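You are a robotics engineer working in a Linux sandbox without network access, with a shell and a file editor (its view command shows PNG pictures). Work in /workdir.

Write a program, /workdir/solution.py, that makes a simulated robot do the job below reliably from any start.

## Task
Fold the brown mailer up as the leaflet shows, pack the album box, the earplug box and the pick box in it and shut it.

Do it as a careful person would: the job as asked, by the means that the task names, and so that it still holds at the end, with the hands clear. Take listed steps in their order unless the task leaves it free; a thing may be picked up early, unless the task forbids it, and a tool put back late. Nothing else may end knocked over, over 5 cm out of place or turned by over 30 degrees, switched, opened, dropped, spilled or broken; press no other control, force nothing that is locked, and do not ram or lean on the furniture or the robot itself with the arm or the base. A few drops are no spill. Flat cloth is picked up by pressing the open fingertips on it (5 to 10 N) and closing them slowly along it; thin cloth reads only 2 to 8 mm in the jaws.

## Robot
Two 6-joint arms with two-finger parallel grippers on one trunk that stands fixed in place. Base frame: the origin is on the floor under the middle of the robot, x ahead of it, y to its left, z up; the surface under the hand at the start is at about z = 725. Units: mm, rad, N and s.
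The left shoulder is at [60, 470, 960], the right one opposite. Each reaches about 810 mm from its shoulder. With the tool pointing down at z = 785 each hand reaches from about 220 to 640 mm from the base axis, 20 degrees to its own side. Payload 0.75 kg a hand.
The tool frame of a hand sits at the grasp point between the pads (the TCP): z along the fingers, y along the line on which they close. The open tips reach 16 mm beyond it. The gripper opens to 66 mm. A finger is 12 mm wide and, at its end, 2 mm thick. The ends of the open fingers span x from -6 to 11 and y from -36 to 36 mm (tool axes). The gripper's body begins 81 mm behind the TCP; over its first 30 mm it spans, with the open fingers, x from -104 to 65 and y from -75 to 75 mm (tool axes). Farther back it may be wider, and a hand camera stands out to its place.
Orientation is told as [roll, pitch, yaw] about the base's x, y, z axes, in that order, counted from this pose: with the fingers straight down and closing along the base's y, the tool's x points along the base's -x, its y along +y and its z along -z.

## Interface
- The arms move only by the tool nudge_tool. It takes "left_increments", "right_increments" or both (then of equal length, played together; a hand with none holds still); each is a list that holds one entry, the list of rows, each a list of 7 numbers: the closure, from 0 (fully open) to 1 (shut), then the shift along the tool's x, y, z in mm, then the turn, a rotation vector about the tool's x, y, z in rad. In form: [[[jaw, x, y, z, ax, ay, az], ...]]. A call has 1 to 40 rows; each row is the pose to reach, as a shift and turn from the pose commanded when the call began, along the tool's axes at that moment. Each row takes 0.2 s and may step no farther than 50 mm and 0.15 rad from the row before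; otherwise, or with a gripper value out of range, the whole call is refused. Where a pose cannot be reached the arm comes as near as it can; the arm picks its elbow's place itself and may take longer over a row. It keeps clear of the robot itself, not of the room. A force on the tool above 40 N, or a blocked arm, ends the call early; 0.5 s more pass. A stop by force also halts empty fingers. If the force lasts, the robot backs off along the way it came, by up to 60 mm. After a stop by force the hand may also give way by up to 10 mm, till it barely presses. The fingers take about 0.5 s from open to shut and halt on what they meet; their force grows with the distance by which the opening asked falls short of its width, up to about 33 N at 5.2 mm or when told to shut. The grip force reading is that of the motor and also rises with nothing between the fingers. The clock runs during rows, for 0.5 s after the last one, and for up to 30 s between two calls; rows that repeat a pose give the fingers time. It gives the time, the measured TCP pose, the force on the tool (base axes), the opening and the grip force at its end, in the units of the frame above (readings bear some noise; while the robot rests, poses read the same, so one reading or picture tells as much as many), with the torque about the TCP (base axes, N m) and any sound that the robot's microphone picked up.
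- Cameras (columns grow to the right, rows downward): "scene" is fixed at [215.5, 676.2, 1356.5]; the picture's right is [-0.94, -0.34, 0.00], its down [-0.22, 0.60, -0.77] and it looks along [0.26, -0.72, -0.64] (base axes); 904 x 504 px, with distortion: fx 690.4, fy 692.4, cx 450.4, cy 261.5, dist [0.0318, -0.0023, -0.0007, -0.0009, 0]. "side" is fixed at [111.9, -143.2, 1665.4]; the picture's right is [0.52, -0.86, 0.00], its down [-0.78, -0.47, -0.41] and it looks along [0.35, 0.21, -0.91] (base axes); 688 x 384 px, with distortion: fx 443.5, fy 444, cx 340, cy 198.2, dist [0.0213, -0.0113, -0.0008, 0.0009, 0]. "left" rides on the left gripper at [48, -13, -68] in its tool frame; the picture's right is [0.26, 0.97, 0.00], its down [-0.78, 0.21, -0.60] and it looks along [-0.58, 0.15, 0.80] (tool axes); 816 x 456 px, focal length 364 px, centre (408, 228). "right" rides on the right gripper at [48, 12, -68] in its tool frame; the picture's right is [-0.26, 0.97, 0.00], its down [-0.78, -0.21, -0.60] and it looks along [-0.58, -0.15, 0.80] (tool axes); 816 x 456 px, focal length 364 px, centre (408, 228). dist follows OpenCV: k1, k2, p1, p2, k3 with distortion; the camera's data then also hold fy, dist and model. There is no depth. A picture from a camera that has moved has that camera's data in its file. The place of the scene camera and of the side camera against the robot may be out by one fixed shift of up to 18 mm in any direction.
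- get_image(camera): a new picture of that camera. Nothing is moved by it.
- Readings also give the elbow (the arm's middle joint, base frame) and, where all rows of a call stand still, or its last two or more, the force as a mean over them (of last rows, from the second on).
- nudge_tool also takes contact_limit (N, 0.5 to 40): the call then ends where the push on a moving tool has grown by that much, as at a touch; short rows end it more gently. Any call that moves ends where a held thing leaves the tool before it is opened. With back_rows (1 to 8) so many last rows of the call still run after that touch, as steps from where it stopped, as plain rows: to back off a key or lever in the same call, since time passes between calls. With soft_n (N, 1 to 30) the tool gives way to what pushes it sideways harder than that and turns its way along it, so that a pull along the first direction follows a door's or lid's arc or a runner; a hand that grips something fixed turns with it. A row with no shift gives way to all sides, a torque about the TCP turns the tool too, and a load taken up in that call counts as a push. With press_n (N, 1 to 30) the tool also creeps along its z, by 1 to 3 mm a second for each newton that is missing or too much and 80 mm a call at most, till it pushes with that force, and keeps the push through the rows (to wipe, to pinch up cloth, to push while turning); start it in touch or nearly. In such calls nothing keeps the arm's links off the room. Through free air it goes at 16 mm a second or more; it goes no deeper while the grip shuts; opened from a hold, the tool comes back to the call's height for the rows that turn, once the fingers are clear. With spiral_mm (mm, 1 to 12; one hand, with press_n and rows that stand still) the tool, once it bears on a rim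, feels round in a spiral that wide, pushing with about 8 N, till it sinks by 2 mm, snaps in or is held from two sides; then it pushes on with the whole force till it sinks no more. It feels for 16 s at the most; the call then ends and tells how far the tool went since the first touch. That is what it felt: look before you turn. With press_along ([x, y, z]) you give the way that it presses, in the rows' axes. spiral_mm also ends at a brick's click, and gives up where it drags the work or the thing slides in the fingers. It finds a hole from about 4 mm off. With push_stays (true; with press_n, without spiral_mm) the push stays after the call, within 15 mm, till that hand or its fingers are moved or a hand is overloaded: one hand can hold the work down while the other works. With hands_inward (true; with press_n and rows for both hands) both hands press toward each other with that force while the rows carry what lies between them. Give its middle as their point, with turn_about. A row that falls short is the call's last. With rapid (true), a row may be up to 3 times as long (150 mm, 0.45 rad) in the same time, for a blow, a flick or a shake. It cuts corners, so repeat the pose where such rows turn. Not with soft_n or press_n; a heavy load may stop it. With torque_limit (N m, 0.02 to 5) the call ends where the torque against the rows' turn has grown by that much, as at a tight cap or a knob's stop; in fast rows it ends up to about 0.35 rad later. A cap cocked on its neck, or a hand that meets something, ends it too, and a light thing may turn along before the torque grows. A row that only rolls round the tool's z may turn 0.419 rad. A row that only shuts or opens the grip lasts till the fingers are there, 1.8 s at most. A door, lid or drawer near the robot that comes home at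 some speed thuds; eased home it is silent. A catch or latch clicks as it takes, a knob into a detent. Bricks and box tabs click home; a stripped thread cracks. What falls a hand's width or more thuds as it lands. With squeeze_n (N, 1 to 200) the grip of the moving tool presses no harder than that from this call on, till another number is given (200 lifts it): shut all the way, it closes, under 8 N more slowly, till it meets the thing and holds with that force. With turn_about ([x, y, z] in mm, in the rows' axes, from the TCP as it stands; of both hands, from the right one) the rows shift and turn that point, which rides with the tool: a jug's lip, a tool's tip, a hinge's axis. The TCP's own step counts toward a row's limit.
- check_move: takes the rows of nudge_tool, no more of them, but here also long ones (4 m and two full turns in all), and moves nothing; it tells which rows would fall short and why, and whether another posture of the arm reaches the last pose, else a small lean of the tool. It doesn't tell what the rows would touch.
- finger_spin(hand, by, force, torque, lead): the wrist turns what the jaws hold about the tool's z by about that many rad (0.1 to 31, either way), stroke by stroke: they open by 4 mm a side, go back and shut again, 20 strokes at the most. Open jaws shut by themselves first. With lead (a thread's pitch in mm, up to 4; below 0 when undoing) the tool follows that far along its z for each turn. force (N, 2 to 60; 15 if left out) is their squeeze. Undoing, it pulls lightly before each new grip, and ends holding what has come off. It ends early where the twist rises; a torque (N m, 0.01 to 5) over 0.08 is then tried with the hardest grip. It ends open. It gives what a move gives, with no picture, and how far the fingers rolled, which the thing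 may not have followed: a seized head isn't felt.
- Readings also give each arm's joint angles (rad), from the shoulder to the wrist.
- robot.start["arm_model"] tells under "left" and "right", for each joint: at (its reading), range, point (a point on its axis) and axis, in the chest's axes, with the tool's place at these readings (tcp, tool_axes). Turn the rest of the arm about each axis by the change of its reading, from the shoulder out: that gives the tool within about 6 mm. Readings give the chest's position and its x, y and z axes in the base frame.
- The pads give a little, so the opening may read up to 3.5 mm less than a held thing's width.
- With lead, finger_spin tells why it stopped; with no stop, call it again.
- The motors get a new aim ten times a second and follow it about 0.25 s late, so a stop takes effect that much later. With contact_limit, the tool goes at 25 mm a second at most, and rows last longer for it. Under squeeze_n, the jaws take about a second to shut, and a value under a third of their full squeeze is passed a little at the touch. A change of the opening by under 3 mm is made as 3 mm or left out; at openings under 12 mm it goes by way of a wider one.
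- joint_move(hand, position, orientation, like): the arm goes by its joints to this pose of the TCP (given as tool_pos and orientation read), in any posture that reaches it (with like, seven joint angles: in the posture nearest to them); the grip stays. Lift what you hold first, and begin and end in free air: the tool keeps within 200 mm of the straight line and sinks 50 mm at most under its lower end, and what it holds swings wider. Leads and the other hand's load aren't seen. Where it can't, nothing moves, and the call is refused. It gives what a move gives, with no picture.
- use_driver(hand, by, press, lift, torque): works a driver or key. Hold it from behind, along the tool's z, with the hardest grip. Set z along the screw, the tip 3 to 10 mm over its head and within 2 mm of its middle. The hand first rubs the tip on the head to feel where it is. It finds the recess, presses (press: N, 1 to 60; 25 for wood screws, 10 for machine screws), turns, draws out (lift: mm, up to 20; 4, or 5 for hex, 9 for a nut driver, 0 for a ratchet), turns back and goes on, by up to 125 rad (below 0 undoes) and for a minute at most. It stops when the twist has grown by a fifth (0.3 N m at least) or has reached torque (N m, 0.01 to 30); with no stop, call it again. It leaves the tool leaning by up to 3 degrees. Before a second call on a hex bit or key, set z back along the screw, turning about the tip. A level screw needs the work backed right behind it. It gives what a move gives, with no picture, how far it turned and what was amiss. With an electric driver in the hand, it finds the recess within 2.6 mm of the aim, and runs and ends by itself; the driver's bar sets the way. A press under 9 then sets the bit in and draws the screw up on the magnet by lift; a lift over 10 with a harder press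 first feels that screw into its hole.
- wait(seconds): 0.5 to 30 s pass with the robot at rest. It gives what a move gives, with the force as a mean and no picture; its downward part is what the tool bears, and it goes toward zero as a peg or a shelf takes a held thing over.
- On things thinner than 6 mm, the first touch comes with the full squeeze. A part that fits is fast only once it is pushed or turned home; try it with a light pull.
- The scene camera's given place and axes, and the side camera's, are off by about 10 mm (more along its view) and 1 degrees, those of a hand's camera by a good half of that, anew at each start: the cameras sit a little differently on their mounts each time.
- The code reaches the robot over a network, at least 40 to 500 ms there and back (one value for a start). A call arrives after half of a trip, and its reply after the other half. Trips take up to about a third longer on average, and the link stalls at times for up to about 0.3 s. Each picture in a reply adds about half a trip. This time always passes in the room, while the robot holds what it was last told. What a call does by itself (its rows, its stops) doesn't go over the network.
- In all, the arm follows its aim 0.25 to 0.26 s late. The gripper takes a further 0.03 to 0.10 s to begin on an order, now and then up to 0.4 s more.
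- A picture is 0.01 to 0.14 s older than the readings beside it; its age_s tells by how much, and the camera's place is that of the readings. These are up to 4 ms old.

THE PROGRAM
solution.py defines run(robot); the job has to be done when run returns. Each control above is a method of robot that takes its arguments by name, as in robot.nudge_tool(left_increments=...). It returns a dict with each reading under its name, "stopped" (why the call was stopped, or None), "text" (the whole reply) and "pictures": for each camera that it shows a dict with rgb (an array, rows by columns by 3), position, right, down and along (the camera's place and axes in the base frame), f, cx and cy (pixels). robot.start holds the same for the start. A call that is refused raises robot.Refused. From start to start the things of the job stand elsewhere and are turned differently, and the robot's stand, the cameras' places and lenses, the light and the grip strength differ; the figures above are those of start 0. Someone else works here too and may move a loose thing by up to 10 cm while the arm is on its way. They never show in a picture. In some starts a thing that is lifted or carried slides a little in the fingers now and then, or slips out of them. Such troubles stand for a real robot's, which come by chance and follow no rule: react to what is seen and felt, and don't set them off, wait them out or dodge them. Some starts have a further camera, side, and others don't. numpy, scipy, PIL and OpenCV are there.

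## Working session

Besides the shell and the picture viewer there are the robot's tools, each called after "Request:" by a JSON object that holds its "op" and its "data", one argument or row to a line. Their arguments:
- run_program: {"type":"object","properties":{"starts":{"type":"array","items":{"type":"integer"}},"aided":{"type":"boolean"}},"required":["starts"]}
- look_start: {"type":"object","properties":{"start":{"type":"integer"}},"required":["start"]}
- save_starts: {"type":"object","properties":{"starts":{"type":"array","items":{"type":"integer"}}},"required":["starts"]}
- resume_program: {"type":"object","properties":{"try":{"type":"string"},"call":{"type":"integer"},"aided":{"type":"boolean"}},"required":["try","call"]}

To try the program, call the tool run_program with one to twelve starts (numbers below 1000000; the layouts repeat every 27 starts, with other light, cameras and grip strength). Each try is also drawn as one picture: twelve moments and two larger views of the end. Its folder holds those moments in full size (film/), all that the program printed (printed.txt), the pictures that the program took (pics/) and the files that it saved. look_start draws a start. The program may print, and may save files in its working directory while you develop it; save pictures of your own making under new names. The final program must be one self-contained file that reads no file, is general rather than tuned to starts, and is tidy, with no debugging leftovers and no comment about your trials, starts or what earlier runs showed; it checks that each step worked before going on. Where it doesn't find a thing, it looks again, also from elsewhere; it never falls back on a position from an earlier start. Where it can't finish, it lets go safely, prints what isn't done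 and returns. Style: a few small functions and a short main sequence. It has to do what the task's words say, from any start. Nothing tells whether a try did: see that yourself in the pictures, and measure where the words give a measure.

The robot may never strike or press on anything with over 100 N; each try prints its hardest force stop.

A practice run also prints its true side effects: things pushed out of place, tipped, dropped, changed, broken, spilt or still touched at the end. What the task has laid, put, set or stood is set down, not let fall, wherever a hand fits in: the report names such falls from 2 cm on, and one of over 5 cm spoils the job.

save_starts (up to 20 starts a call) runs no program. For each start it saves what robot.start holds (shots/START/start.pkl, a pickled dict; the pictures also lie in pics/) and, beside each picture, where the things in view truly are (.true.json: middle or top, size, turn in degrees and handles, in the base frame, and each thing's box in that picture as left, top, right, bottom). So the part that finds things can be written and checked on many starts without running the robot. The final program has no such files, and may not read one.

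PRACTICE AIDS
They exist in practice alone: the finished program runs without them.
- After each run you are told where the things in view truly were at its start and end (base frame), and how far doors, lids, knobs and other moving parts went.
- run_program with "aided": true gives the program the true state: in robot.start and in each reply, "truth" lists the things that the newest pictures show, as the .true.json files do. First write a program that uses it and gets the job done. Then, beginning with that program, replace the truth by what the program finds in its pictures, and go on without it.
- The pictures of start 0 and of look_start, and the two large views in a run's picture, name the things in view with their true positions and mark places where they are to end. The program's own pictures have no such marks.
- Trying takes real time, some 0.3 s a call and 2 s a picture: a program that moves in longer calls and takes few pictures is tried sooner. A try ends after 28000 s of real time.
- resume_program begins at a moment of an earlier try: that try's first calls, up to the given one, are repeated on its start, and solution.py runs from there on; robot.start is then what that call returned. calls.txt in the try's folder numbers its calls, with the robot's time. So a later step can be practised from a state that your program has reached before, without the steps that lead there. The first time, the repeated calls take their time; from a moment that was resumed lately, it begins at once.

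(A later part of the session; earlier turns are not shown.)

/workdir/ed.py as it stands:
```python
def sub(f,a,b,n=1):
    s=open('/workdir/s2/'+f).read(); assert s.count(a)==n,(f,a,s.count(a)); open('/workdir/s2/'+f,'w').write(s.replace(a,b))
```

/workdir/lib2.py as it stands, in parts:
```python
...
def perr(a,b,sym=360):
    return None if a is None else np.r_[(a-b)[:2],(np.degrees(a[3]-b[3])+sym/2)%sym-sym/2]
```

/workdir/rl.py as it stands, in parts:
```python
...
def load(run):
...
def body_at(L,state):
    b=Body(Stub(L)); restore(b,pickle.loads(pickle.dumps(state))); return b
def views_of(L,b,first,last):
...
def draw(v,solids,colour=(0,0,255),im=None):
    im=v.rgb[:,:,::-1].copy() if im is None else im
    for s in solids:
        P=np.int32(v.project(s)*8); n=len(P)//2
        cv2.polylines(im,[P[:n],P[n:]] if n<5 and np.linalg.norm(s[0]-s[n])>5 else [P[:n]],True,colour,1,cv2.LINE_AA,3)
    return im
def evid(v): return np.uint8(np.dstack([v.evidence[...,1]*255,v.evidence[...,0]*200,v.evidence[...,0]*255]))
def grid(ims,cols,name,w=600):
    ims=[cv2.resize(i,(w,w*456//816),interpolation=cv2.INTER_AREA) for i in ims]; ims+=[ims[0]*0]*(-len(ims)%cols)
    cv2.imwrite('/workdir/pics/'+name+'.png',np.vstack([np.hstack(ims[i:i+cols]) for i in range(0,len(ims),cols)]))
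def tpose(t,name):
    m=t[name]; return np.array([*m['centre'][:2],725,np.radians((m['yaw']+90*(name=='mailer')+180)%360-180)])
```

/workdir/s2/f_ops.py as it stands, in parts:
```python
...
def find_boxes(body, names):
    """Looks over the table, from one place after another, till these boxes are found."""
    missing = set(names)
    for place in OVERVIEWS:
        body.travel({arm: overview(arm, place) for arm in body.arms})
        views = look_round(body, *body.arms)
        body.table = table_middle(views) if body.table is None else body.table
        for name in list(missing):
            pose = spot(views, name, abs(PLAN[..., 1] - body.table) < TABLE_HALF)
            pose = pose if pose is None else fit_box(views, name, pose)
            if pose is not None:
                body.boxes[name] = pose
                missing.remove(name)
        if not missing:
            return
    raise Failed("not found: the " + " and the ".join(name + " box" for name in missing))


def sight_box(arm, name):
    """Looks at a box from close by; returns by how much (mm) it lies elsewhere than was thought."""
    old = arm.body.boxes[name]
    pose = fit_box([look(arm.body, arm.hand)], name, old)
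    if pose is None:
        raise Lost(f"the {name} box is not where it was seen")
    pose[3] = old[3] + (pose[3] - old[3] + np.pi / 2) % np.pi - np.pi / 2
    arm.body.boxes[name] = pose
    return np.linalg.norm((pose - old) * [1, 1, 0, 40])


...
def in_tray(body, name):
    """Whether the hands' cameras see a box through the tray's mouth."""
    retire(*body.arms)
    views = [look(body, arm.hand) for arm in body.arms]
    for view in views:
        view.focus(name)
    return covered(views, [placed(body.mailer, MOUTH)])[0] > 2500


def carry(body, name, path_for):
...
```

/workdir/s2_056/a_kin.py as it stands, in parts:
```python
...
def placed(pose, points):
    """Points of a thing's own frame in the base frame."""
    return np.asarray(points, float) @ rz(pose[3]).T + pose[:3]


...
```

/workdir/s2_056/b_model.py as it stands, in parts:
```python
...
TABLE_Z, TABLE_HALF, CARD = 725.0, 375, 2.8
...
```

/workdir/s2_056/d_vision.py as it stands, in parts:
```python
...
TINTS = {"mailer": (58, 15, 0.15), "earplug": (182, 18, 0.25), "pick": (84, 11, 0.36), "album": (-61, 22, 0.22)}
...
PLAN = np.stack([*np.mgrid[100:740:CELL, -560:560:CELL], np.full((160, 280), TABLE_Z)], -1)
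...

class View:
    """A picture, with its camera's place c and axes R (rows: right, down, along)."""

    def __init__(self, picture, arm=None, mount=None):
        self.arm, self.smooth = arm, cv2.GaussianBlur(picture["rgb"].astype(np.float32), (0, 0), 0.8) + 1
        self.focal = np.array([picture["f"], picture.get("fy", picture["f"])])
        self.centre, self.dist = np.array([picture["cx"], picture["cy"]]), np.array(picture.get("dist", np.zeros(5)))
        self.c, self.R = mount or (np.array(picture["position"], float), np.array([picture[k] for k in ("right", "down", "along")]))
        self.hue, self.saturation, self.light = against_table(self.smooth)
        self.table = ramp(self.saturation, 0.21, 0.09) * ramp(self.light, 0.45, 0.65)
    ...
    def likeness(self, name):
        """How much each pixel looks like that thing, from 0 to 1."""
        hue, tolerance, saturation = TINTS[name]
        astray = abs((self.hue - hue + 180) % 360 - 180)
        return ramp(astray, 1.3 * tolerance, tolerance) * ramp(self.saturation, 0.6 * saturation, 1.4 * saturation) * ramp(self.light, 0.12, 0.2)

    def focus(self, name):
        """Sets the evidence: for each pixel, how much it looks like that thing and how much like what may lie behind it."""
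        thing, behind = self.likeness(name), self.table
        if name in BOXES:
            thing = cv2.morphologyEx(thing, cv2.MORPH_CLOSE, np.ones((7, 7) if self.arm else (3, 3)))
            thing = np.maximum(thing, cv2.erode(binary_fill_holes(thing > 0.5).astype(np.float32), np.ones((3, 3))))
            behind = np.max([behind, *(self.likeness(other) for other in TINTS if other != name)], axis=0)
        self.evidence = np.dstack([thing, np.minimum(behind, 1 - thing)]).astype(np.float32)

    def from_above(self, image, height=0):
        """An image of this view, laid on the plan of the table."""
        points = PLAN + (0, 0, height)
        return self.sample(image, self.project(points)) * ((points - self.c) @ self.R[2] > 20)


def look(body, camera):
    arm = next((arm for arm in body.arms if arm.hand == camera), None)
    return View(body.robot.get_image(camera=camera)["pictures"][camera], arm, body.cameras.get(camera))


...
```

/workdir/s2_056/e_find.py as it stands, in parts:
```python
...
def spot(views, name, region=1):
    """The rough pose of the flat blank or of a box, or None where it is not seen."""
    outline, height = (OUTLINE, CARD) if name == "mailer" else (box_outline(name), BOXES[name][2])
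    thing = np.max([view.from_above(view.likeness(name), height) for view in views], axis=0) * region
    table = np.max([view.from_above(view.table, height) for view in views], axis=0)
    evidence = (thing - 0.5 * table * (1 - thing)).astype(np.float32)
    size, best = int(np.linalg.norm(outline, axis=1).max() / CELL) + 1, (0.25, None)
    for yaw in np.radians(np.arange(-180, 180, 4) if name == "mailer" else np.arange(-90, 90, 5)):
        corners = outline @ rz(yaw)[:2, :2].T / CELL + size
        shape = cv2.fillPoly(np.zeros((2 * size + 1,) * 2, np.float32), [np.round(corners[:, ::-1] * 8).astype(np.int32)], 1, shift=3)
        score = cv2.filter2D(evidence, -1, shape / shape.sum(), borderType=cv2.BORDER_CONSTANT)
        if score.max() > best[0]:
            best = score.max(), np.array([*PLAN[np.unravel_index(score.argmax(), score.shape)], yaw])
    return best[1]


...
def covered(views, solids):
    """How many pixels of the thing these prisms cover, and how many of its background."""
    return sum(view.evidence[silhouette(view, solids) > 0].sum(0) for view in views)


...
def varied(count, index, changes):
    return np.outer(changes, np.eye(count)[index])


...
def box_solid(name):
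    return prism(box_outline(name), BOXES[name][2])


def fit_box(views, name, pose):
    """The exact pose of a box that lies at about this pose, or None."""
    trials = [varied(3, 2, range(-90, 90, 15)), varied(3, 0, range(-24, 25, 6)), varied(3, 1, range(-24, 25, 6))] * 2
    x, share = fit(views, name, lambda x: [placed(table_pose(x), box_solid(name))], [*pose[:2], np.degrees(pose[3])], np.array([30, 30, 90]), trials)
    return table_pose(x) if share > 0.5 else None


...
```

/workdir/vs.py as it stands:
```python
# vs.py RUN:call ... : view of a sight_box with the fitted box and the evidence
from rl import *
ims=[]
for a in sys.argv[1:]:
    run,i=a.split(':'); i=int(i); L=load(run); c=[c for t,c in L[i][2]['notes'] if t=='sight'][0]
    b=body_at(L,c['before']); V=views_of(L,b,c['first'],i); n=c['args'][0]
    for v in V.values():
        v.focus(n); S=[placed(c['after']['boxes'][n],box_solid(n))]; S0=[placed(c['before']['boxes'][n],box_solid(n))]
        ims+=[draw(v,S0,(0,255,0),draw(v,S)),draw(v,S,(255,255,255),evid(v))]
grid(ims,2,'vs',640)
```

View /workdir/pics/vs.png

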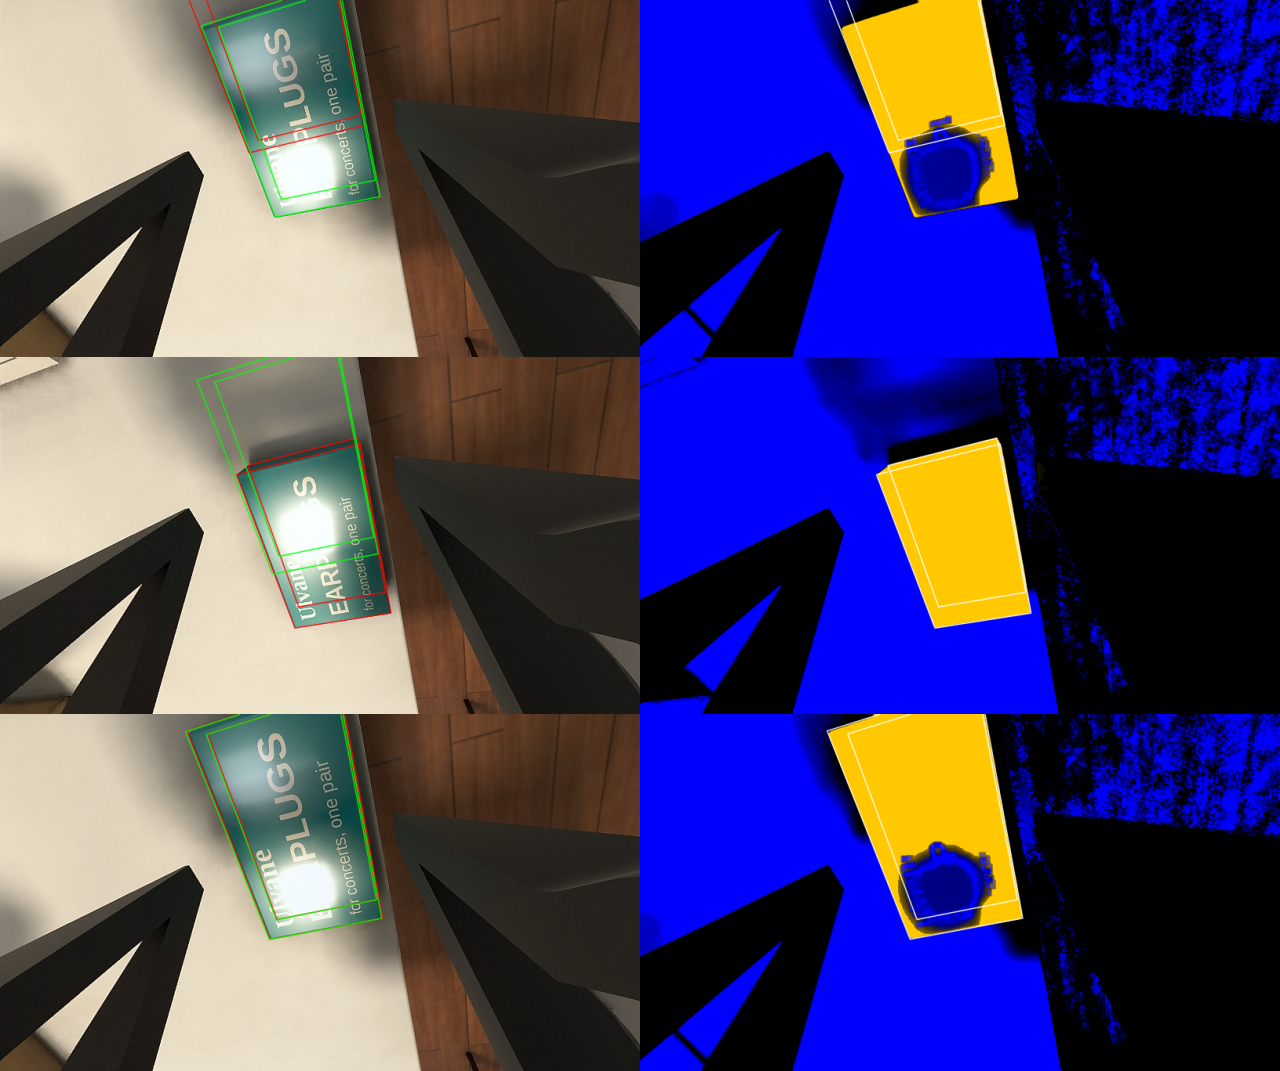

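```bash
cd /workdir && python3 vs.py 056_start280:416 056_start282:435 056_start282:444 056_start282:465 056_start293:383 && python3 an3.py 056_start282 | grep -v " M[0-9]" ; ls runs | tail -50; du -sh runs; df -h /workdir | tail -1
```

```text
== 056_start282
48 find -100.0 {'earplug': [0.4, 0.6, 0.5], 'album': [0.7, 0.3, -0.3], 'pick': [0.5, 0.6, 0.8]}
52 sight pick 4.7 [-1.74  4.67  0.45]
59 slipped pick ([0.2, 0.0, 3.2], np.float64(-0.9)) true [608.0, 246.0, 760.0] 1 w 43.7
68 find -100.0 {'earplug': [0.4, 0.6, 0.5], 'album': [0.7, 0.3, -0.3], 'pick': [-8.7, 2.3, -2.7]}
72 sight album raised [ 40.7  -40.7   -2.31]
83 find -100.0 {'earplug': [0.4, 0.6, 0.5], 'album': [-0.1, -0.6, -0.0], 'pick': [-8.7, 2.3, -2.7]}
87 sight album 6.9 [-6.1   2.76 -0.01]
93 slipped album ([-4.8, 0.0, 3.8], np.float64(0.9)) true [511.0, 236.0, 761.0] 0 w 48.6
102 find -100.0 {'earplug': [0.4, 0.6, 0.5], 'album': [-5.5, 3.2, 0.3], 'pick': [-8.7, 2.3, -2.7]}
413 sight earplug 0.6 [0.78 1.02 0.77]
420 slipped earplug ([0.4, 0.0, 4.2], np.float64(-0.3)) true [380.0, -4.0, 819.0] 1 w 46.6
435 sight pick 24.0 [15.07  5.1  -0.02]
439 sight pick 30.2 [  4.02  16.66 -36.76]
444 sight pick 7.1 [  0.18  14.85 -28.7 ]
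461 find -100.0 {'album': [-5.5, 3.2, 0.3], 'pick': [-6.1, 1.9, -0.1]}
465 sight pick 21.4 [15.05  5.23  1.37]
469 sight pick 18.2 [-3.09  4.33  0.35]
473 sight pick 1.6 [-1.82  4.39  1.72]
479 slipped pick ([-1.8, 0.0, 0.4], np.float64(1.0)) true [376.0, -7.0, 822.0] 0 w 43.9
494 sight album 0.6 [-5.57  2.64 -0.03]
500 slipped album ([-4.1, 0.0, 2.9], np.float64(0.3)) true [377.0, -7.0, 822.0] 9 w 48.6
047_start16
047_start21
047_start4
048_start1
048_start11
048_start16
048_start21
048_start25
048_start4
048_start7
048_start9
049_start0
049_start10
049_start12
049_start13
049_start14
049_start2
049_start3
049_start5
049_start6
049_start8
050_start10
050_start12
050_start15
050_start17
050_start18
050_start19
050_start20
050_start22
050_start23
050_start24
050_start26
050_start6
051_start12
052_start20
053_start20
054_start20
055_start20
056_start271
056_start274
056_start276
056_start277
056_start279
056_start280
056_start281
056_start282
056_start285
056_start290
056_start292
056_start293
5.5G	runs
/dev/vda        252G  7.2G   74G   9% /
```

View /workdir/pics/vs.png

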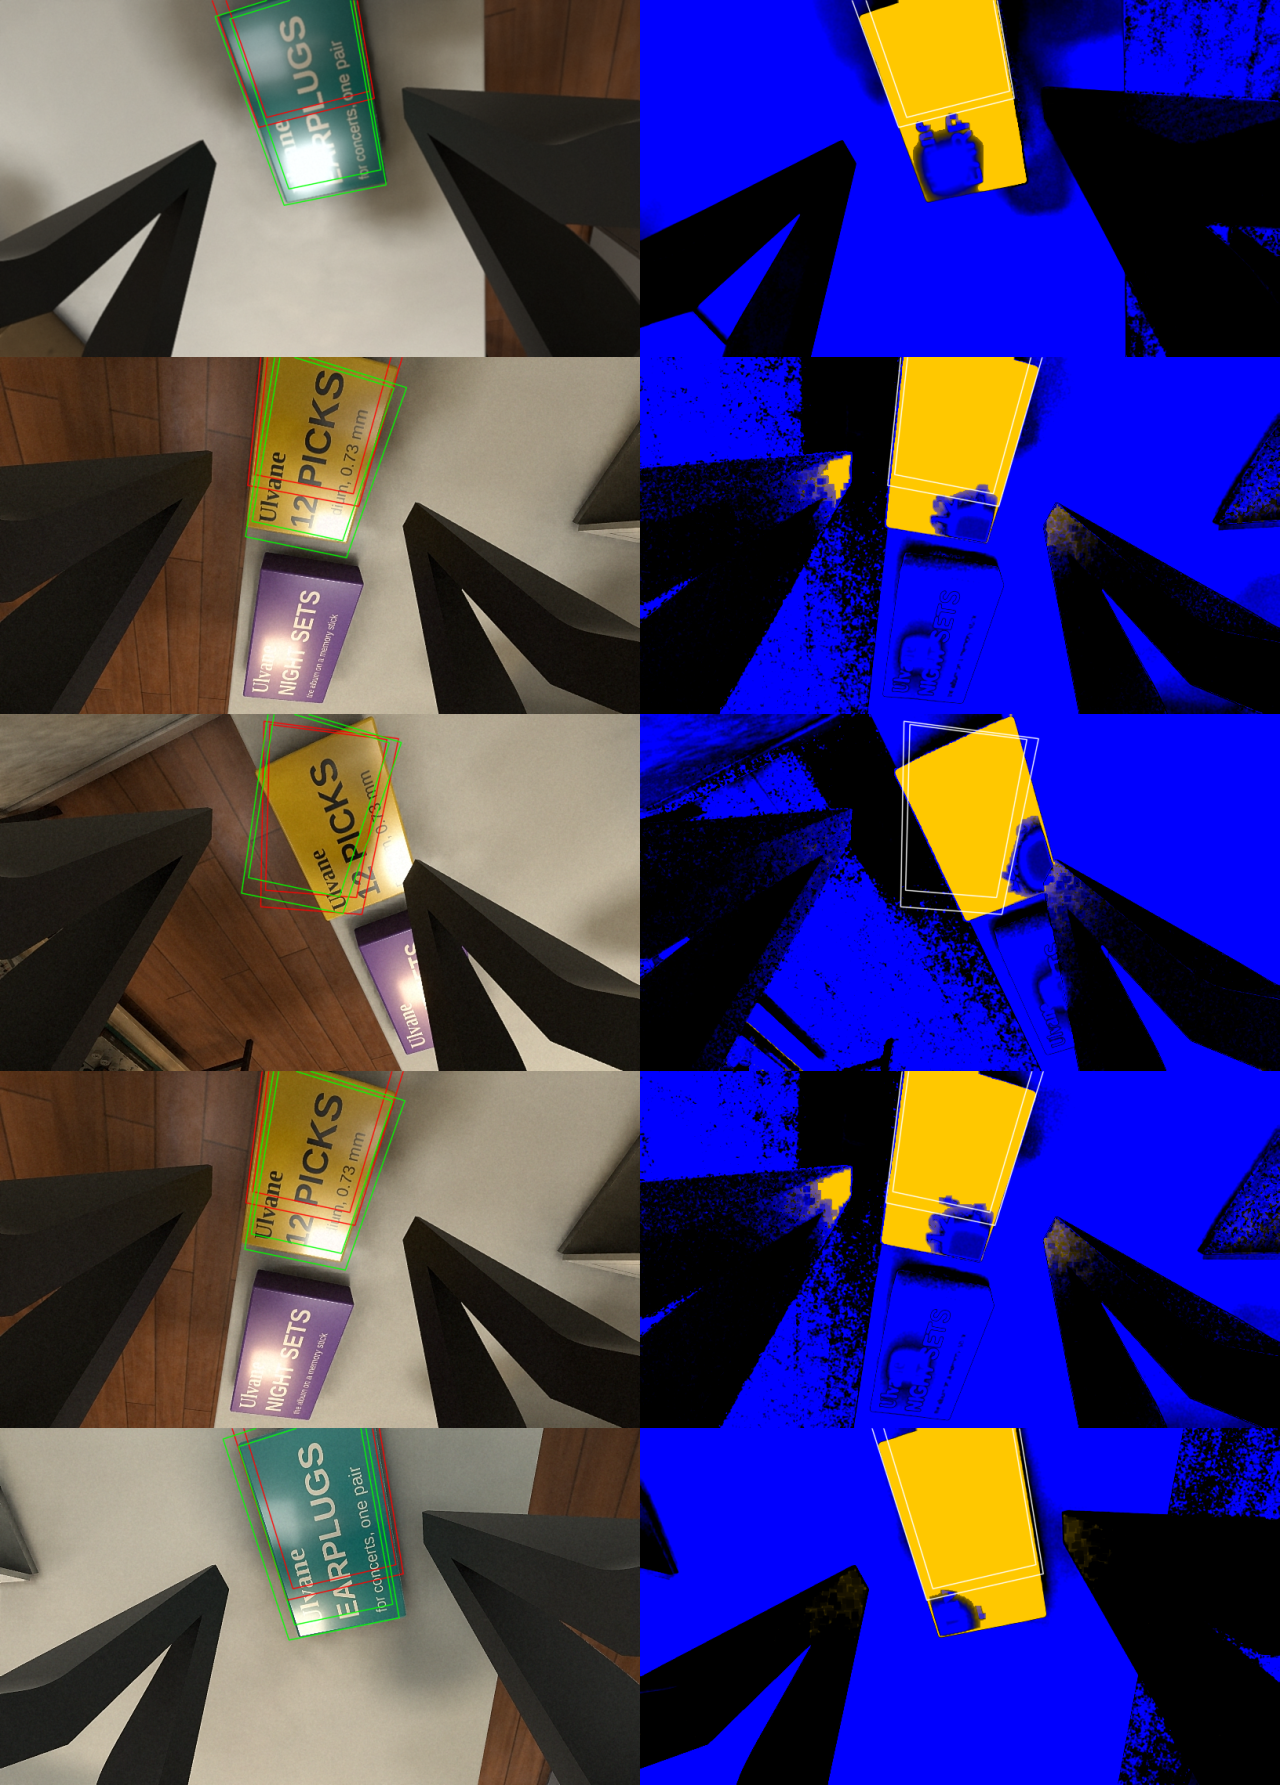

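```bash
cd /workdir && cat lib2.py | head -30; cat > sb.py <<'E'
# sb.py tag RUNS... : refit all logged box sightings, also from disturbed guesses
from rl import *
from multiprocessing import Pool
def one(run):
    L=load(run); out=[]; rng=np.random.default_rng(1)
    for i,(n,k,r) in enumerate(L):
        for tag,c in r.get('notes',[]):
            if tag!='sight': continue
            name=c['args'][0]
            if name not in c['truth']: continue
            b=body_at(L,c['before']); V=list(views_of(L,b,c['first'],i).values()); t=tpose(c['truth'],name)
            off=c['before'].get('offset',np.zeros(4))*[1,1,0,0]; g=b.boxes[name]; res=[]
            for j in range(4):
                guess=g if j==0 else t+off+[*rng.uniform(-20,20,2),0,rng.uniform(-.6,.6)]
                p=fit_box(V,name,guess); res.append(None if p is None else perr(p-off,t,180))
            out.append((run,i,name,perr(g-off,t,180),res))
    return out
if __name__=='__main__':
    cv2.setNumThreads(1)
    runs=[d.split('/')[-1] for a in sys.argv[2:] for d in sorted(glob.glob(f'/workdir/runs/{a}*'))]
    R=sum(Pool(2).map(one,runs,1),[]); pickle.dump(R,open(f'sb_{sys.argv[1]}.pkl','wb'))
    bad=lambda e:e is None or np.hypot(*e[:2])>8 or abs(e[2])>4
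    print(len(R),'bad own',sum(bad(r[4][0]) for r in R),'bad disturbed',sum(bad(e) for r in R for e in r[4][1:]),'median',np.median([np.hypot(*r[4][0][:2]) for r in R if r[4][0] is not None]))
    for r in R:
        if any(map(bad,r[4])): print(*r[:3],r[3].round().tolist(),[None if e is None else e.round().astype(int).tolist() for e in r[4]])
E
time python3 sb.py old 049 050 056 | tail -60
```

```text
import glob,pickle,json,os,sys
import numpy as np
np.set_printoptions(precision=2,suppress=True,linewidth=200)
def source(): return ''.join(open(f).read() for f in sorted(glob.glob('/workdir/s2/[a-y]_*.py')))
exec(compile(source().replace('STAGES = [','STAGES = lambda: ['),'lib','exec'),globals())
def shot(s):
    S=pickle.load(open(f'/workdir/shots/{s}/start.pkl','rb')); T={}
    for f in glob.glob(f'/workdir/shots/{s}/pics/*.true.json'):
        j=json.load(open(f)); j=j if isinstance(j,list) else j.get('things',j)
        for t in j: T[t['name'].replace(' box','').replace('brown ','')]=t
    P={n:np.array([*T[n]['centre'][:2],725,np.radians(T[n]['yaw']+90*(n=='mailer'))]) for n in ('mailer','album','earplug','pick') if n in T}
    return S,P
def perr(a,b,sym=360):
    return None if a is None else np.r_[(a-b)[:2],(np.degrees(a[3]-b[3])+sym/2)%sym-sym/2]
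188 bad own 23 bad disturbed 76 median 2.6004676328259415
049_start0 71 pick [-3.0, 5.0, 1.0] [[-4, 8, 1], [-4, 8, 1], [-4, 8, 1], [-4, 8, 1]]
049_start0 431 earplug [8.0, 6.0, 1.0] [[6, 4, 1], [8, -10, 33], [6, 4, 1], [6, 4, 1]]
049_start0 452 pick [-6.0, 6.0, 1.0] [[-7, 8, 1], [-7, 8, 1], [-7, 8, 1], [16, 8, 1]]
049_start0 473 album [-6.0, 5.0, 1.0] [[-6, 5, 1], [-6, 5, 1], [-6, 5, 1], [14, -7, 1]]
049_start12 52 pick [-21.0, 82.0, 2.0] [None, [7, 20, -90], [-1, 4, 0], [-1, 4, 0]]
049_start13 442 earplug [-2.0, -1.0, -0.0] [[0, -2, 0], [0, -2, 1], [0, -2, 1], [5, -12, 30]]
049_start14 52 earplug [2.0, 1.0, 0.0] [[3, 3, 0], [3, 3, 0], [18, -14, -90], [3, 3, 0]]
049_start14 90 album [-77.0, -48.0, 7.0] [None, [2, 0, 1], [2, 0, 0], [2, 0, 0]]
049_start14 525 pick [-0.0, 1.0, 0.0] [[-2, -1, 0], [-2, -1, 0], [2, 8, -32], [11, 12, -90]]
049_start3 52 earplug [-49.0, -5.0, 1.0] [[9, 9, 3], [4, 3, 1], [4, 3, 1], [4, 3, 1]]
049_start5 419 pick [-0.0, -0.0, 0.0] [[0, -1, 0], [1, -1, 0], [1, -1, 0], [27, -1, 0]]
049_start8 52 earplug [-1.0, 1.0, -0.0] [[0, -2, 0], [0, -2, 0], [6, -1, -23], [0, -2, 0]]
049_start8 426 earplug [-7.0, -51.0, -0.0] [[-4, -4, 44], [-2, -3, 0], [-2, -3, 0], [-2, -3, 0]]
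050_start10 52 earplug [40.0, 33.0, 8.0] [[12, -7, -50], [0, -1, 1], [0, -1, 1], [0, -1, 1]]
050_start15 406 earplug [0.0, -1.0, 0.0] [[1, -1, 0], [1, -1, 0], [1, -1, 0], [16, -17, -90]]
050_start20 52 earplug [-61.0, -9.0, -2.0] [[-3, -4, -43], [-3, -1, -1], [-3, -1, -1], [-3, -1, -1]]
050_start23 72 album [2.0, -0.0, -1.0] [[-1, 1, -1], [-1, 1, -1], [-18, 12, 0], [-1, 1, -1]]
050_start24 91 album [-1.0, 0.0, 0.0] [[-3, 0, 1], [-3, 0, 1], [-3, 0, 1], [13, 8, 1]]
050_start24 447 earplug [1.0, -1.0, 2.0] [[3, -2, 0], [3, -2, 1], [6, -11, 21], [3, -2, 1]]
050_start24 468 pick [-0.0, 2.0, 1.0] [[0, 2, 0], [0, 2, 0], [24, 2, 1], [24, 2, 1]]
050_start26 465 earplug [3.0, 3.0, 0.0] [[2, 1, 1], [2, 1, 1], [2, 1, 1], [4, -13, 35]]
050_start26 486 pick [-1.0, 1.0, 0.0] [[-1, 0, 0], [-3, -14, 90], [-1, 0, 0], [-1, 0, 0]]
050_start6 90 album [-0.0, -1.0, -0.0] [[1, -2, 0], [-24, -8, 0], [1, -2, 0], [1, -2, 0]]
056_start271 52 pick [-0.0, 2.0, -0.0] [[0, 0, 0], [-15, 10, 0], [0, 0, 0], [0, 0, 0]]
056_start271 71 album [3.0, -77.0, 0.0] [None, [-1, 2, 0], [-1, 2, 0], [-3, 1, 0]]
056_start274 52 earplug [-1.0, 1.0, -1.0] [[0, 1, -1], [0, 1, -1], [21, -8, 89], [0, 1, -1]]
056_start274 439 earplug [-1.0, 1.0, 0.0] [[-1, -1, 0], [-1, -1, 0], [4, -7, 24], [-1, -1, 0]]
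056_start274 460 pick [3.0, -2.0, -1.0] [[2, -3, 0], [2, -3, 0], [6, 9, -31], [2, -3, 0]]
056_start274 481 album [2.0, -2.0, -1.0] [[1, -1, -1], [1, -1, -1], [-21, 11, 0], [1, -1, -1]]
056_start276 416 earplug [1.0, 1.0, -0.0] [[-1, 0, 0], [9, -7, 29], [4, -5, 16], [-1, 0, 0]]
056_start276 458 album [1.0, 1.0, -0.0] [[2, -1, 0], [2, -1, 0], [-14, -1, 0], [2, -1, 0]]
056_start277 382 earplug [3.0, 3.0, 0.0] [[36, 4, 1], [3, 4, 0], [39, 5, 1], [44, 5, 1]]
056_start277 386 earplug [36.0, 4.0, 1.0] [[2, 3, 0], [19, -13, -90], [2, 3, 0], [2, 3, 0]]
056_start277 390 earplug [2.0, 3.0, 0.0] [[41, 4, 1], [41, 4, 1], [3, 3, 0], [6, -6, 44]]
056_start277 409 earplug [2.0, 4.0, 0.0] [[36, 4, 0], [41, 4, 1], [41, 4, 1], [8, -2, 33]]
056_start277 417 earplug [2.0, 3.0, 0.0] [[40, 7, 7], [41, 4, 1], [2, 4, 0], [20, -12, -88]]
056_start277 436 earplug [3.0, 4.0, 0.0] [[40, 4, 1], [2, 3, 1], [40, 4, 1], [2, 3, 1]]
056_start277 440 earplug [40.0, 4.0, 1.0] [[3, 3, 0], [3, 3, 0], [18, -13, -89], [3, 3, 0]]
056_start277 444 earplug [3.0, 3.0, 0.0] [[36, 4, 1], [12, -10, 36], [2, 3, 0], [26, 4, 0]]
056_start277 463 earplug [2.0, 4.0, 0.0] [[2, 3, 0], [40, 4, 1], [41, 6, 4], [2, 3, 0]]
056_start277 484 pick [93.0, -7.0, -6.0] [None, [2, -10, 37], [-16, 6, -85], [-2, -15, 2]]
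056_start279 454 pick [-2.0, 1.0, 0.0] [[-4, 2, 1], [-4, 2, 1], [-4, 2, 1], [9, 14, -90]]
056_start280 416 earplug [-0.0, 1.0, 0.0] [[38, 0, 1], [1, -1, 1], [6, -11, 23], [23, 0, 1]]
056_start280 424 earplug [1.0, -1.0, 0.0] [[1, 0, 1], [24, 0, 1], [5, -10, 32], [3, -12, 37]]
056_start280 445 pick [-2.0, 2.0, 1.0] [[-1, -1, 1], [-1, -1, 1], [13, 11, -89], [-1, -1, 1]]
056_start281 52 earplug [2.0, 1.0, 0.0] [[0, -1, 0], [0, -1, 0], [20, 0, 0], [0, -1, 0]]
056_start281 494 earplug [2.0, 1.0, -0.0] [[3, -1, 0], [3, -1, 0], [3, -1, 0], [19, 9, 0]]
056_start282 72 album [41.0, -41.0, -2.0] [None, [-4, 1, 0], [-4, 1, 0], [-4, 1, 0]]
056_start282 435 pick [-9.0, 2.0, -3.0] [[15, 5, 0], [-3, 5, 1], [-3, 5, 1], [-3, 15, -26]]
056_start282 439 pick [15.0, 5.0, -0.0] [[4, 17, -37], [-3, 5, 0], [-3, 5, 1], [2, 13, -46]]
056_start282 444 pick [4.0, 17.0, -37.0] [[0, 15, -29], [-3, 6, 1], [15, 7, 0], [17, 7, -28]]
056_start282 465 pick [-6.0, 2.0, -0.0] [[15, 5, 1], [3, 10, -31], [22, 5, 1], [15, 5, 1]]
056_start282 469 pick [15.0, 5.0, 1.0] [[-3, 4, 0], [9, 17, -90], [-3, 4, 1], [9, 17, -90]]
056_start282 473 pick [-3.0, 4.0, 0.0] [[-2, 4, 2], [-2, 4, 1], [19, 5, 2], [-2, 4, 2]]
056_start290 71 album [-0.0, -3.0, -1.0] [[0, -2, -1], [0, -2, -1], [-18, 12, -1], [0, -2, -1]]
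056_start290 471 album [1.0, -3.0, -0.0] [[1, -2, 0], [1, -2, 0], [-21, 10, 0], [13, -9, 0]]
056_start293 383 earplug [-2.0, 1.0, -0.0] [[16, 0, 0], [-2, -3, 0], [-2, -3, 0], [19, 0, 0]]
056_start293 412 pick [2.0, 1.0, -0.0] [[2, 0, 0], [2, 0, 0], [2, 0, 0], [14, 13, 90]]
056_start293 433 album [1.0, 0.0, 0.0] [[1, -1, 0], [1, -1, 0], [1, -1, 0], [-28, -18, 0]]
real	1m50.745s
user	3m25.140s
sys	0m0.936s
```

```bash
cd /workdir && python3 - <<'E'
from ed import sub
sub('d_vision.py','''            behind = np.max([behind, *(self.likeness(other) for other in TINTS if other != name)], axis=0)
''','''            behind = np.max([behind, *(self.likeness(other) for other in TINTS if other != name)], axis=0) * (1 - hulls(thing > 0.5))
''')
sub('d_vision.py','''class View:
''','''def hulls(mask):
    """The inside of the convex hulls of a mask's blobs; glare on a glossy box lies there, though it looks like the table."""
    inside = np.zeros(mask.shape, np.uint8)
    for blob in cv2.findContours(np.uint8(mask), cv2.RETR_EXTERNAL, cv2.CHAIN_APPROX_SIMPLE)[0]:
        cv2.fillConvexPoly(inside, cv2.convexHull(blob), 1)
    return cv2.erode(inside, np.ones((3, 3)))


class View:
''')
E
time python3 sb.py hull 049 050 056 | cut -c1-150 | tail -60
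```

```text
188 bad own 12 bad disturbed 41 median 2.5420877298002496
049_start0 71 pick [-3.0, 5.0, 1.0] [[-4, 8, 1], [-4, 8, 1], [-4, 8, 1], [-4, 8, 1]]
049_start0 452 pick [-6.0, 6.0, 1.0] [[-7, 8, 1], [-7, 8, 1], [-7, 8, 1], [10, 8, 1]]
049_start0 473 album [-6.0, 5.0, 1.0] [[-6, 5, 1], [-6, 5, 1], [-6, 5, 1], [17, -8, 1]]
049_start12 52 pick [-21.0, 82.0, 2.0] [None, [7, 20, -90], [-1, 4, 0], [-1, 4, 0]]
049_start14 52 earplug [2.0, 1.0, 0.0] [[3, 3, 0], [3, 3, 0], [18, -14, -90], [3, 3, 0]]
049_start14 90 album [-77.0, -48.0, 7.0] [None, [2, 0, 1], [2, 0, 0], [2, 0, 0]]
049_start14 525 pick [-0.0, 1.0, 0.0] [[-2, -1, 0], [-2, -1, 0], [-2, -1, 0], [11, 12, -90]]
049_start3 52 earplug [-49.0, -5.0, 1.0] [[9, 9, 3], [4, 3, 1], [4, 3, 1], [4, 3, 1]]
049_start8 52 earplug [-1.0, 1.0, -0.0] [[0, -2, 0], [0, -2, 0], [6, -1, -23], [0, -2, 0]]
049_start8 426 earplug [-7.0, -51.0, -0.0] [[-4, -4, 44], [-2, -3, 0], [-2, -3, 0], [-2, -3, 0]]
050_start15 406 earplug [0.0, -1.0, 0.0] [[1, -1, 0], [1, -1, 0], [1, -1, 0], [16, -17, -90]]
050_start20 52 earplug [-61.0, -9.0, -2.0] [[-3, -4, -43], [-3, -1, -1], [-3, -1, -1], [-3, -1, -1]]
050_start23 72 album [2.0, -0.0, -1.0] [[-1, 1, -1], [-1, 1, -1], [-18, 12, 0], [-1, 1, -1]]
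050_start26 486 pick [-1.0, 1.0, 0.0] [[-1, 0, 0], [-3, -14, 90], [-1, 0, 0], [-1, 0, 0]]
050_start6 90 album [-0.0, -1.0, -0.0] [[1, -2, 0], [-24, -8, 0], [1, -2, 0], [1, -2, 0]]
056_start271 52 pick [-0.0, 2.0, -0.0] [[0, 0, 0], [-15, 10, 0], [0, 0, 0], [0, 0, 0]]
056_start271 71 album [3.0, -77.0, 0.0] [None, [-1, 2, 0], [-1, 2, 0], [-3, 1, 0]]
056_start274 52 earplug [-1.0, 1.0, -1.0] [[0, 1, -1], [0, 1, -1], [21, -8, 89], [0, 1, -1]]
056_start274 439 earplug [-1.0, 1.0, 0.0] [[-1, -1, 0], [-1, -1, 0], [4, -3, 21], [-1, -1, 0]]
056_start274 481 album [2.0, -2.0, -1.0] [[1, -1, -1], [1, -1, -1], [-21, 11, 0], [1, -1, -1]]
056_start276 416 earplug [1.0, 1.0, -0.0] [[-1, 0, 0], [-1, 0, 0], [4, -5, 19], [-1, 0, 0]]
056_start276 458 album [1.0, 1.0, -0.0] [[2, -1, 0], [2, -1, 0], [-14, -1, 0], [2, -1, 0]]
056_start277 386 earplug [36.0, 4.0, 1.0] [[2, 3, 0], [19, -13, -90], [2, 3, 0], [2, 3, 0]]
056_start277 417 earplug [2.0, 3.0, 0.0] [[2, 4, 0], [2, 4, 0], [2, 4, 0], [19, -12, -89]]
056_start277 440 earplug [40.0, 4.0, 1.0] [[3, 3, 0], [3, 3, 0], [18, -13, -89], [3, 3, 0]]
056_start277 444 earplug [3.0, 3.0, 0.0] [[2, 3, 0], [8, 3, 0], [2, 3, 0], [2, 3, 0]]
056_start277 484 pick [93.0, -7.0, -6.0] [None, [2, -10, 37], [-16, 8, -89], [-2, -15, 2]]
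056_start280 445 pick [-2.0, 2.0, 1.0] [[-1, -1, 1], [-1, -1, 1], [21, -1, 1], [-1, -1, 1]]
056_start281 52 earplug [2.0, 1.0, 0.0] [[0, -1, 0], [0, -1, 0], [12, -1, 0], [0, -1, 0]]
056_start281 494 earplug [2.0, 1.0, -0.0] [[3, -1, 0], [3, -1, 0], [3, -1, 0], [19, 9, 0]]
056_start282 72 album [41.0, -41.0, -2.0] [None, [-4, 1, 0], [-4, 1, 0], [-4, 1, 0]]
056_start282 439 pick [15.0, 5.0, -0.0] [[10, 18, 90], [-3, 5, 0], [-3, 5, 1], [3, 17, -55]]
056_start282 444 pick [4.0, 17.0, -37.0] [[7, 19, -90], [-3, 6, 1], [-3, 6, 1], [-3, 7, 0]]
056_start282 465 pick [-6.0, 2.0, -0.0] [[-3, 5, 1], [-3, 12, -26], [-3, 5, 1], [-3, 5, 1]]
056_start282 469 pick [15.0, 5.0, 1.0] [[-3, 4, 0], [9, 17, -90], [-3, 4, 1], [9, 17, -90]]
056_start290 71 album [-0.0, -3.0, -1.0] [[0, -2, -1], [0, -2, -1], [-18, 12, -1], [0, -2, -1]]
056_start290 471 album [1.0, -3.0, -0.0] [[1, -2, 0], [1, -2, 0], [-21, 10, 0], [13, -9, 0]]
056_start293 383 earplug [-2.0, 1.0, -0.0] [[-2, -3, 0], [-2, -3, 0], [-2, -3, 0], [19, 0, 0]]
056_start293 412 pick [2.0, 1.0, -0.0] [[2, 0, 0], [2, 1, 0], [2, 1, 0], [14, 13, 90]]
056_start293 433 album [1.0, 0.0, 0.0] [[1, -1, 0], [1, -1, 0], [1, -1, 0], [-28, -18, 0]]
real	1m39.005s
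user	3m6.499s
sys	0m0.740s
```

```bash
cd /workdir && python3 - <<'E'
from ed import sub
sub('e_find.py','''    thing = np.max([view.from_above(view.likeness(name), height) for view in views], axis=0) * region
    table = np.max([view.from_above(view.table, height) for view in views], axis=0)
    evidence = (thing - 0.5 * table * (1 - thing)).astype(np.float32)
''','''    for view in views:
        view.focus(name)
    thing, behind = (np.max([view.from_above(view.evidence[..., i], height) for view in views], axis=0) for i in (0, 1))
    evidence = (thing * region - 0.5 * behind * (1 - thing)).astype(np.float32)
''')
sub('e_find.py','''def fit_box(views, name, pose):
    """The exact pose of a box that lies at about this pose, or None."""
    trials = [varied(3, 2, range(-90, 90, 15)), varied(3, 0, range(-24, 25, 6)), varied(3, 1, range(-24, 25, 6))] * 2
''','''def fit_box(views, name, region):
    """The exact pose of a box that lies on these cells of the plan, or None."""
    pose = spot(views, name, region)
    if pose is None:
        return None
    trials = [varied(3, 2, range(-90, 90, 15)), varied(3, 0, range(-24, 25, 6)), varied(3, 1, range(-24, 25, 6))] * 2
''')
sub('f_ops.py','''            pose = spot(views, name, abs(PLAN[..., 1] - body.table) < TABLE_HALF)
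            pose = pose if pose is None else fit_box(views, name, pose)
''','''            pose = fit_box(views, name, abs(PLAN[..., 1] - body.table) < TABLE_HALF)
''')
sub('f_ops.py','''    pose = fit_box([look(arm.body, arm.hand)], name, old)
''','''    pose = fit_box([look(arm.body, arm.hand)], name, np.linalg.norm(PLAN - old[:3], axis=-1) < 120)
''')
E
cat > sb.py <<'E'
# sb.py RUNS... : refit all logged box sightings and finds
from rl import *
from multiprocessing import Pool
def one(run):
    L=load(run); out=[]
    for i,(n,k,r) in enumerate(L):
        for tag,c in r.get('notes',[]):
            off=c.get('before',{}).get('offset',np.zeros(4))*[1,1,0,0]
            if tag=='sight':
                name=c['args'][0]
                b=body_at(L,c['before']); V=list(views_of(L,b,c['first'],i).values()); t=tpose(c['truth'],name); g=b.boxes[name]
                p=fit_box(V,name,np.linalg.norm(PLAN-g[:3],axis=-1)<120)
                out.append((run,i,tag,name,perr(c['after']['boxes'][name]-off,t,180),None if p is None else perr(p-off,t,180)))
            if tag=='find':
                b=body_at(L,c['after']); V=list(views_of(L,b,c['first'],i).values())
                for name in c['args'][0]:
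                    if name not in c['truth'] or name not in b.boxes: continue
                    t=tpose(c['truth'],name); p=fit_box(V,name,abs(PLAN[...,1]-b.table)<TABLE_HALF)
                    out.append((run,i,tag,name,perr(b.boxes[name]-off,t,180),None if p is None else perr(p-off,t,180)))
    return out
if __name__=='__main__':
    cv2.setNumThreads(1)
    runs=[d.split('/')[-1] for a in sys.argv[1:] for d in sorted(glob.glob(f'/workdir/runs/{a}*'))]
    R=sum(Pool(2).map(one,runs,1),[])
    bad=lambda e:e is None or np.hypot(*e[:2])>8 or abs(e[2])>4
    for tag in('sight','find'):
        S=[r for r in R if r[2]==tag]
        print(tag,len(S),'bad logged',sum(bad(r[4]) for r in S),'bad now',sum(bad(r[5]) for r in S),'median',np.median([np.hypot(*r[4][:2]) for r in S]),np.median([np.hypot(*r[5][:2]) for r in S if r[5] is not None]))
    for r in R:
        if bad(r[4]) or bad(r[5]): print(*r[:4],[None if e is None else e.round().astype(int).tolist() for e in r[4:]])
E
time python3 sb.py 048 049 050 056 | cut -c1-150 | tail -70
```

```text
sight 229 bad logged 23 bad now 8 median 2.6725941289264545 2.613631750136552
find 235 bad logged 4 bad now 4 median 2.3206428703128705 2.3206428703128705
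049_start0 67 find earplug [[8, 6, 1], [8, 6, 1]]
049_start0 71 sight pick [[-4, 8, 1], [-5, 8, 1]]
049_start0 86 find pick [[-6, 6, 1], [-6, 6, 1]]
049_start0 452 sight pick [[-7, 8, 1], [-7, 8, 1]]
049_start12 52 sight pick [[-21, 82, 2], None]
049_start12 83 find pick [[-7, 5, 0], [-7, 5, 0]]
049_start14 90 sight album [[-77, -48, 7], [2, 0, 0]]
049_start3 52 sight earplug [[9, 9, 3], [4, 3, 1]]
049_start8 426 sight earplug [[-4, -4, 44], [-2, -3, 0]]
050_start10 52 sight earplug [[12, -7, -50], [0, -1, 1]]
050_start20 52 sight earplug [[-3, -4, -43], [-3, -1, -1]]
056_start271 71 sight album [[3, -77, 0], None]
056_start277 382 sight earplug [[36, 4, 1], [3, 4, 0]]
056_start277 390 sight earplug [[41, 4, 1], [3, 3, 0]]
056_start277 409 sight earplug [[36, 4, 0], [3, 4, 0]]
056_start277 417 sight earplug [[40, 7, 7], [2, 4, 0]]
056_start277 436 sight earplug [[40, 4, 1], [2, 3, 1]]
056_start277 444 sight earplug [[36, 4, 1], [2, 3, 0]]
056_start277 484 sight pick [[93, -7, -6], [-4, 21, 1]]
056_start280 416 sight earplug [[38, 0, 1], [1, -1, 1]]
056_start282 68 find pick [[-9, 2, -3], [-9, 2, -3]]
056_start282 72 sight album [[41, -41, -2], None]
056_start282 435 sight pick [[15, 5, 0], [-3, 5, 1]]
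056_start282 439 sight pick [[4, 17, -37], [-3, 5, 1]]
056_start282 444 sight pick [[0, 15, -29], [-3, 7, 0]]
056_start282 465 sight pick [[15, 5, 1], [-3, 13, -26]]
056_start282 473 sight pick [[-2, 4, 2], [3, 14, -33]]
056_start293 383 sight earplug [[16, 0, 0], [-2, -3, 0]]
real	3m11.113s
user	5m58.254s
sys	0m2.008s
```

```bash
cd /workdir && cat > sb2.py <<'E'
from rl import *
ims=[]
for a in sys.argv[1:]:
    run,i=a.split(':'); i=int(i); L=load(run); c=[c for t,c in L[i][2]['notes'] if t=='sight'][0]
    b=body_at(L,c['before']); V=list(views_of(L,b,c['first'],i).values()); n=c['args'][0]; t=tpose(c['truth'],n); off=c['before'].get('offset',np.zeros(4))*[1,1,0,0]
    reg=np.linalg.norm(PLAN-b.boxes[n][:3],axis=-1)<120
    s=spot(V,n,reg); p=fit_box(V,n,reg); print(a,perr(s-off,t,180),perr(p-off,t,180),[covered(V,[placed(x,box_solid(n))]) for x in(s,p,t+off+[-3,5,0,0])])
    v=V[0]; f=lambda im:draw(v,[placed(s,box_solid(n))],(0,255,0),draw(v,[placed(p,box_solid(n))],(0,0,255),im))
    ims+=[f(None),f(evid(v))]
grid(ims,2,'vs',640)
E
python3 sb2.py 056_start282:465 056_start282:473 056_start277:484
```

```text
056_start282:465 [ -2.76  13.12 -30.  ] [ -3.    12.56 -26.31] [array([28170.1,  1198.5], dtype=float32), array([28047.45,  1170.99], dtype=float32), array([30186.73,  1308.76], dtype=float32)]
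056_start282:473 [  1.24  13.12 -30.  ] [  2.82  13.58 -33.08] [array([26617.8 ,  1283.72], dtype=float32), array([26711.46,  1345.68], dtype=float32), array([28771.42,  1651.03], dtype=float32)]
056_start277:484 [ -6.05   5.2  -71.  ] [-4.13 20.56  1.39] [array([17974.95,  3132.11], dtype=float32), array([16943.83,   229.75], dtype=float32), array([18315.26,  2282.58], dtype=float32)]
```

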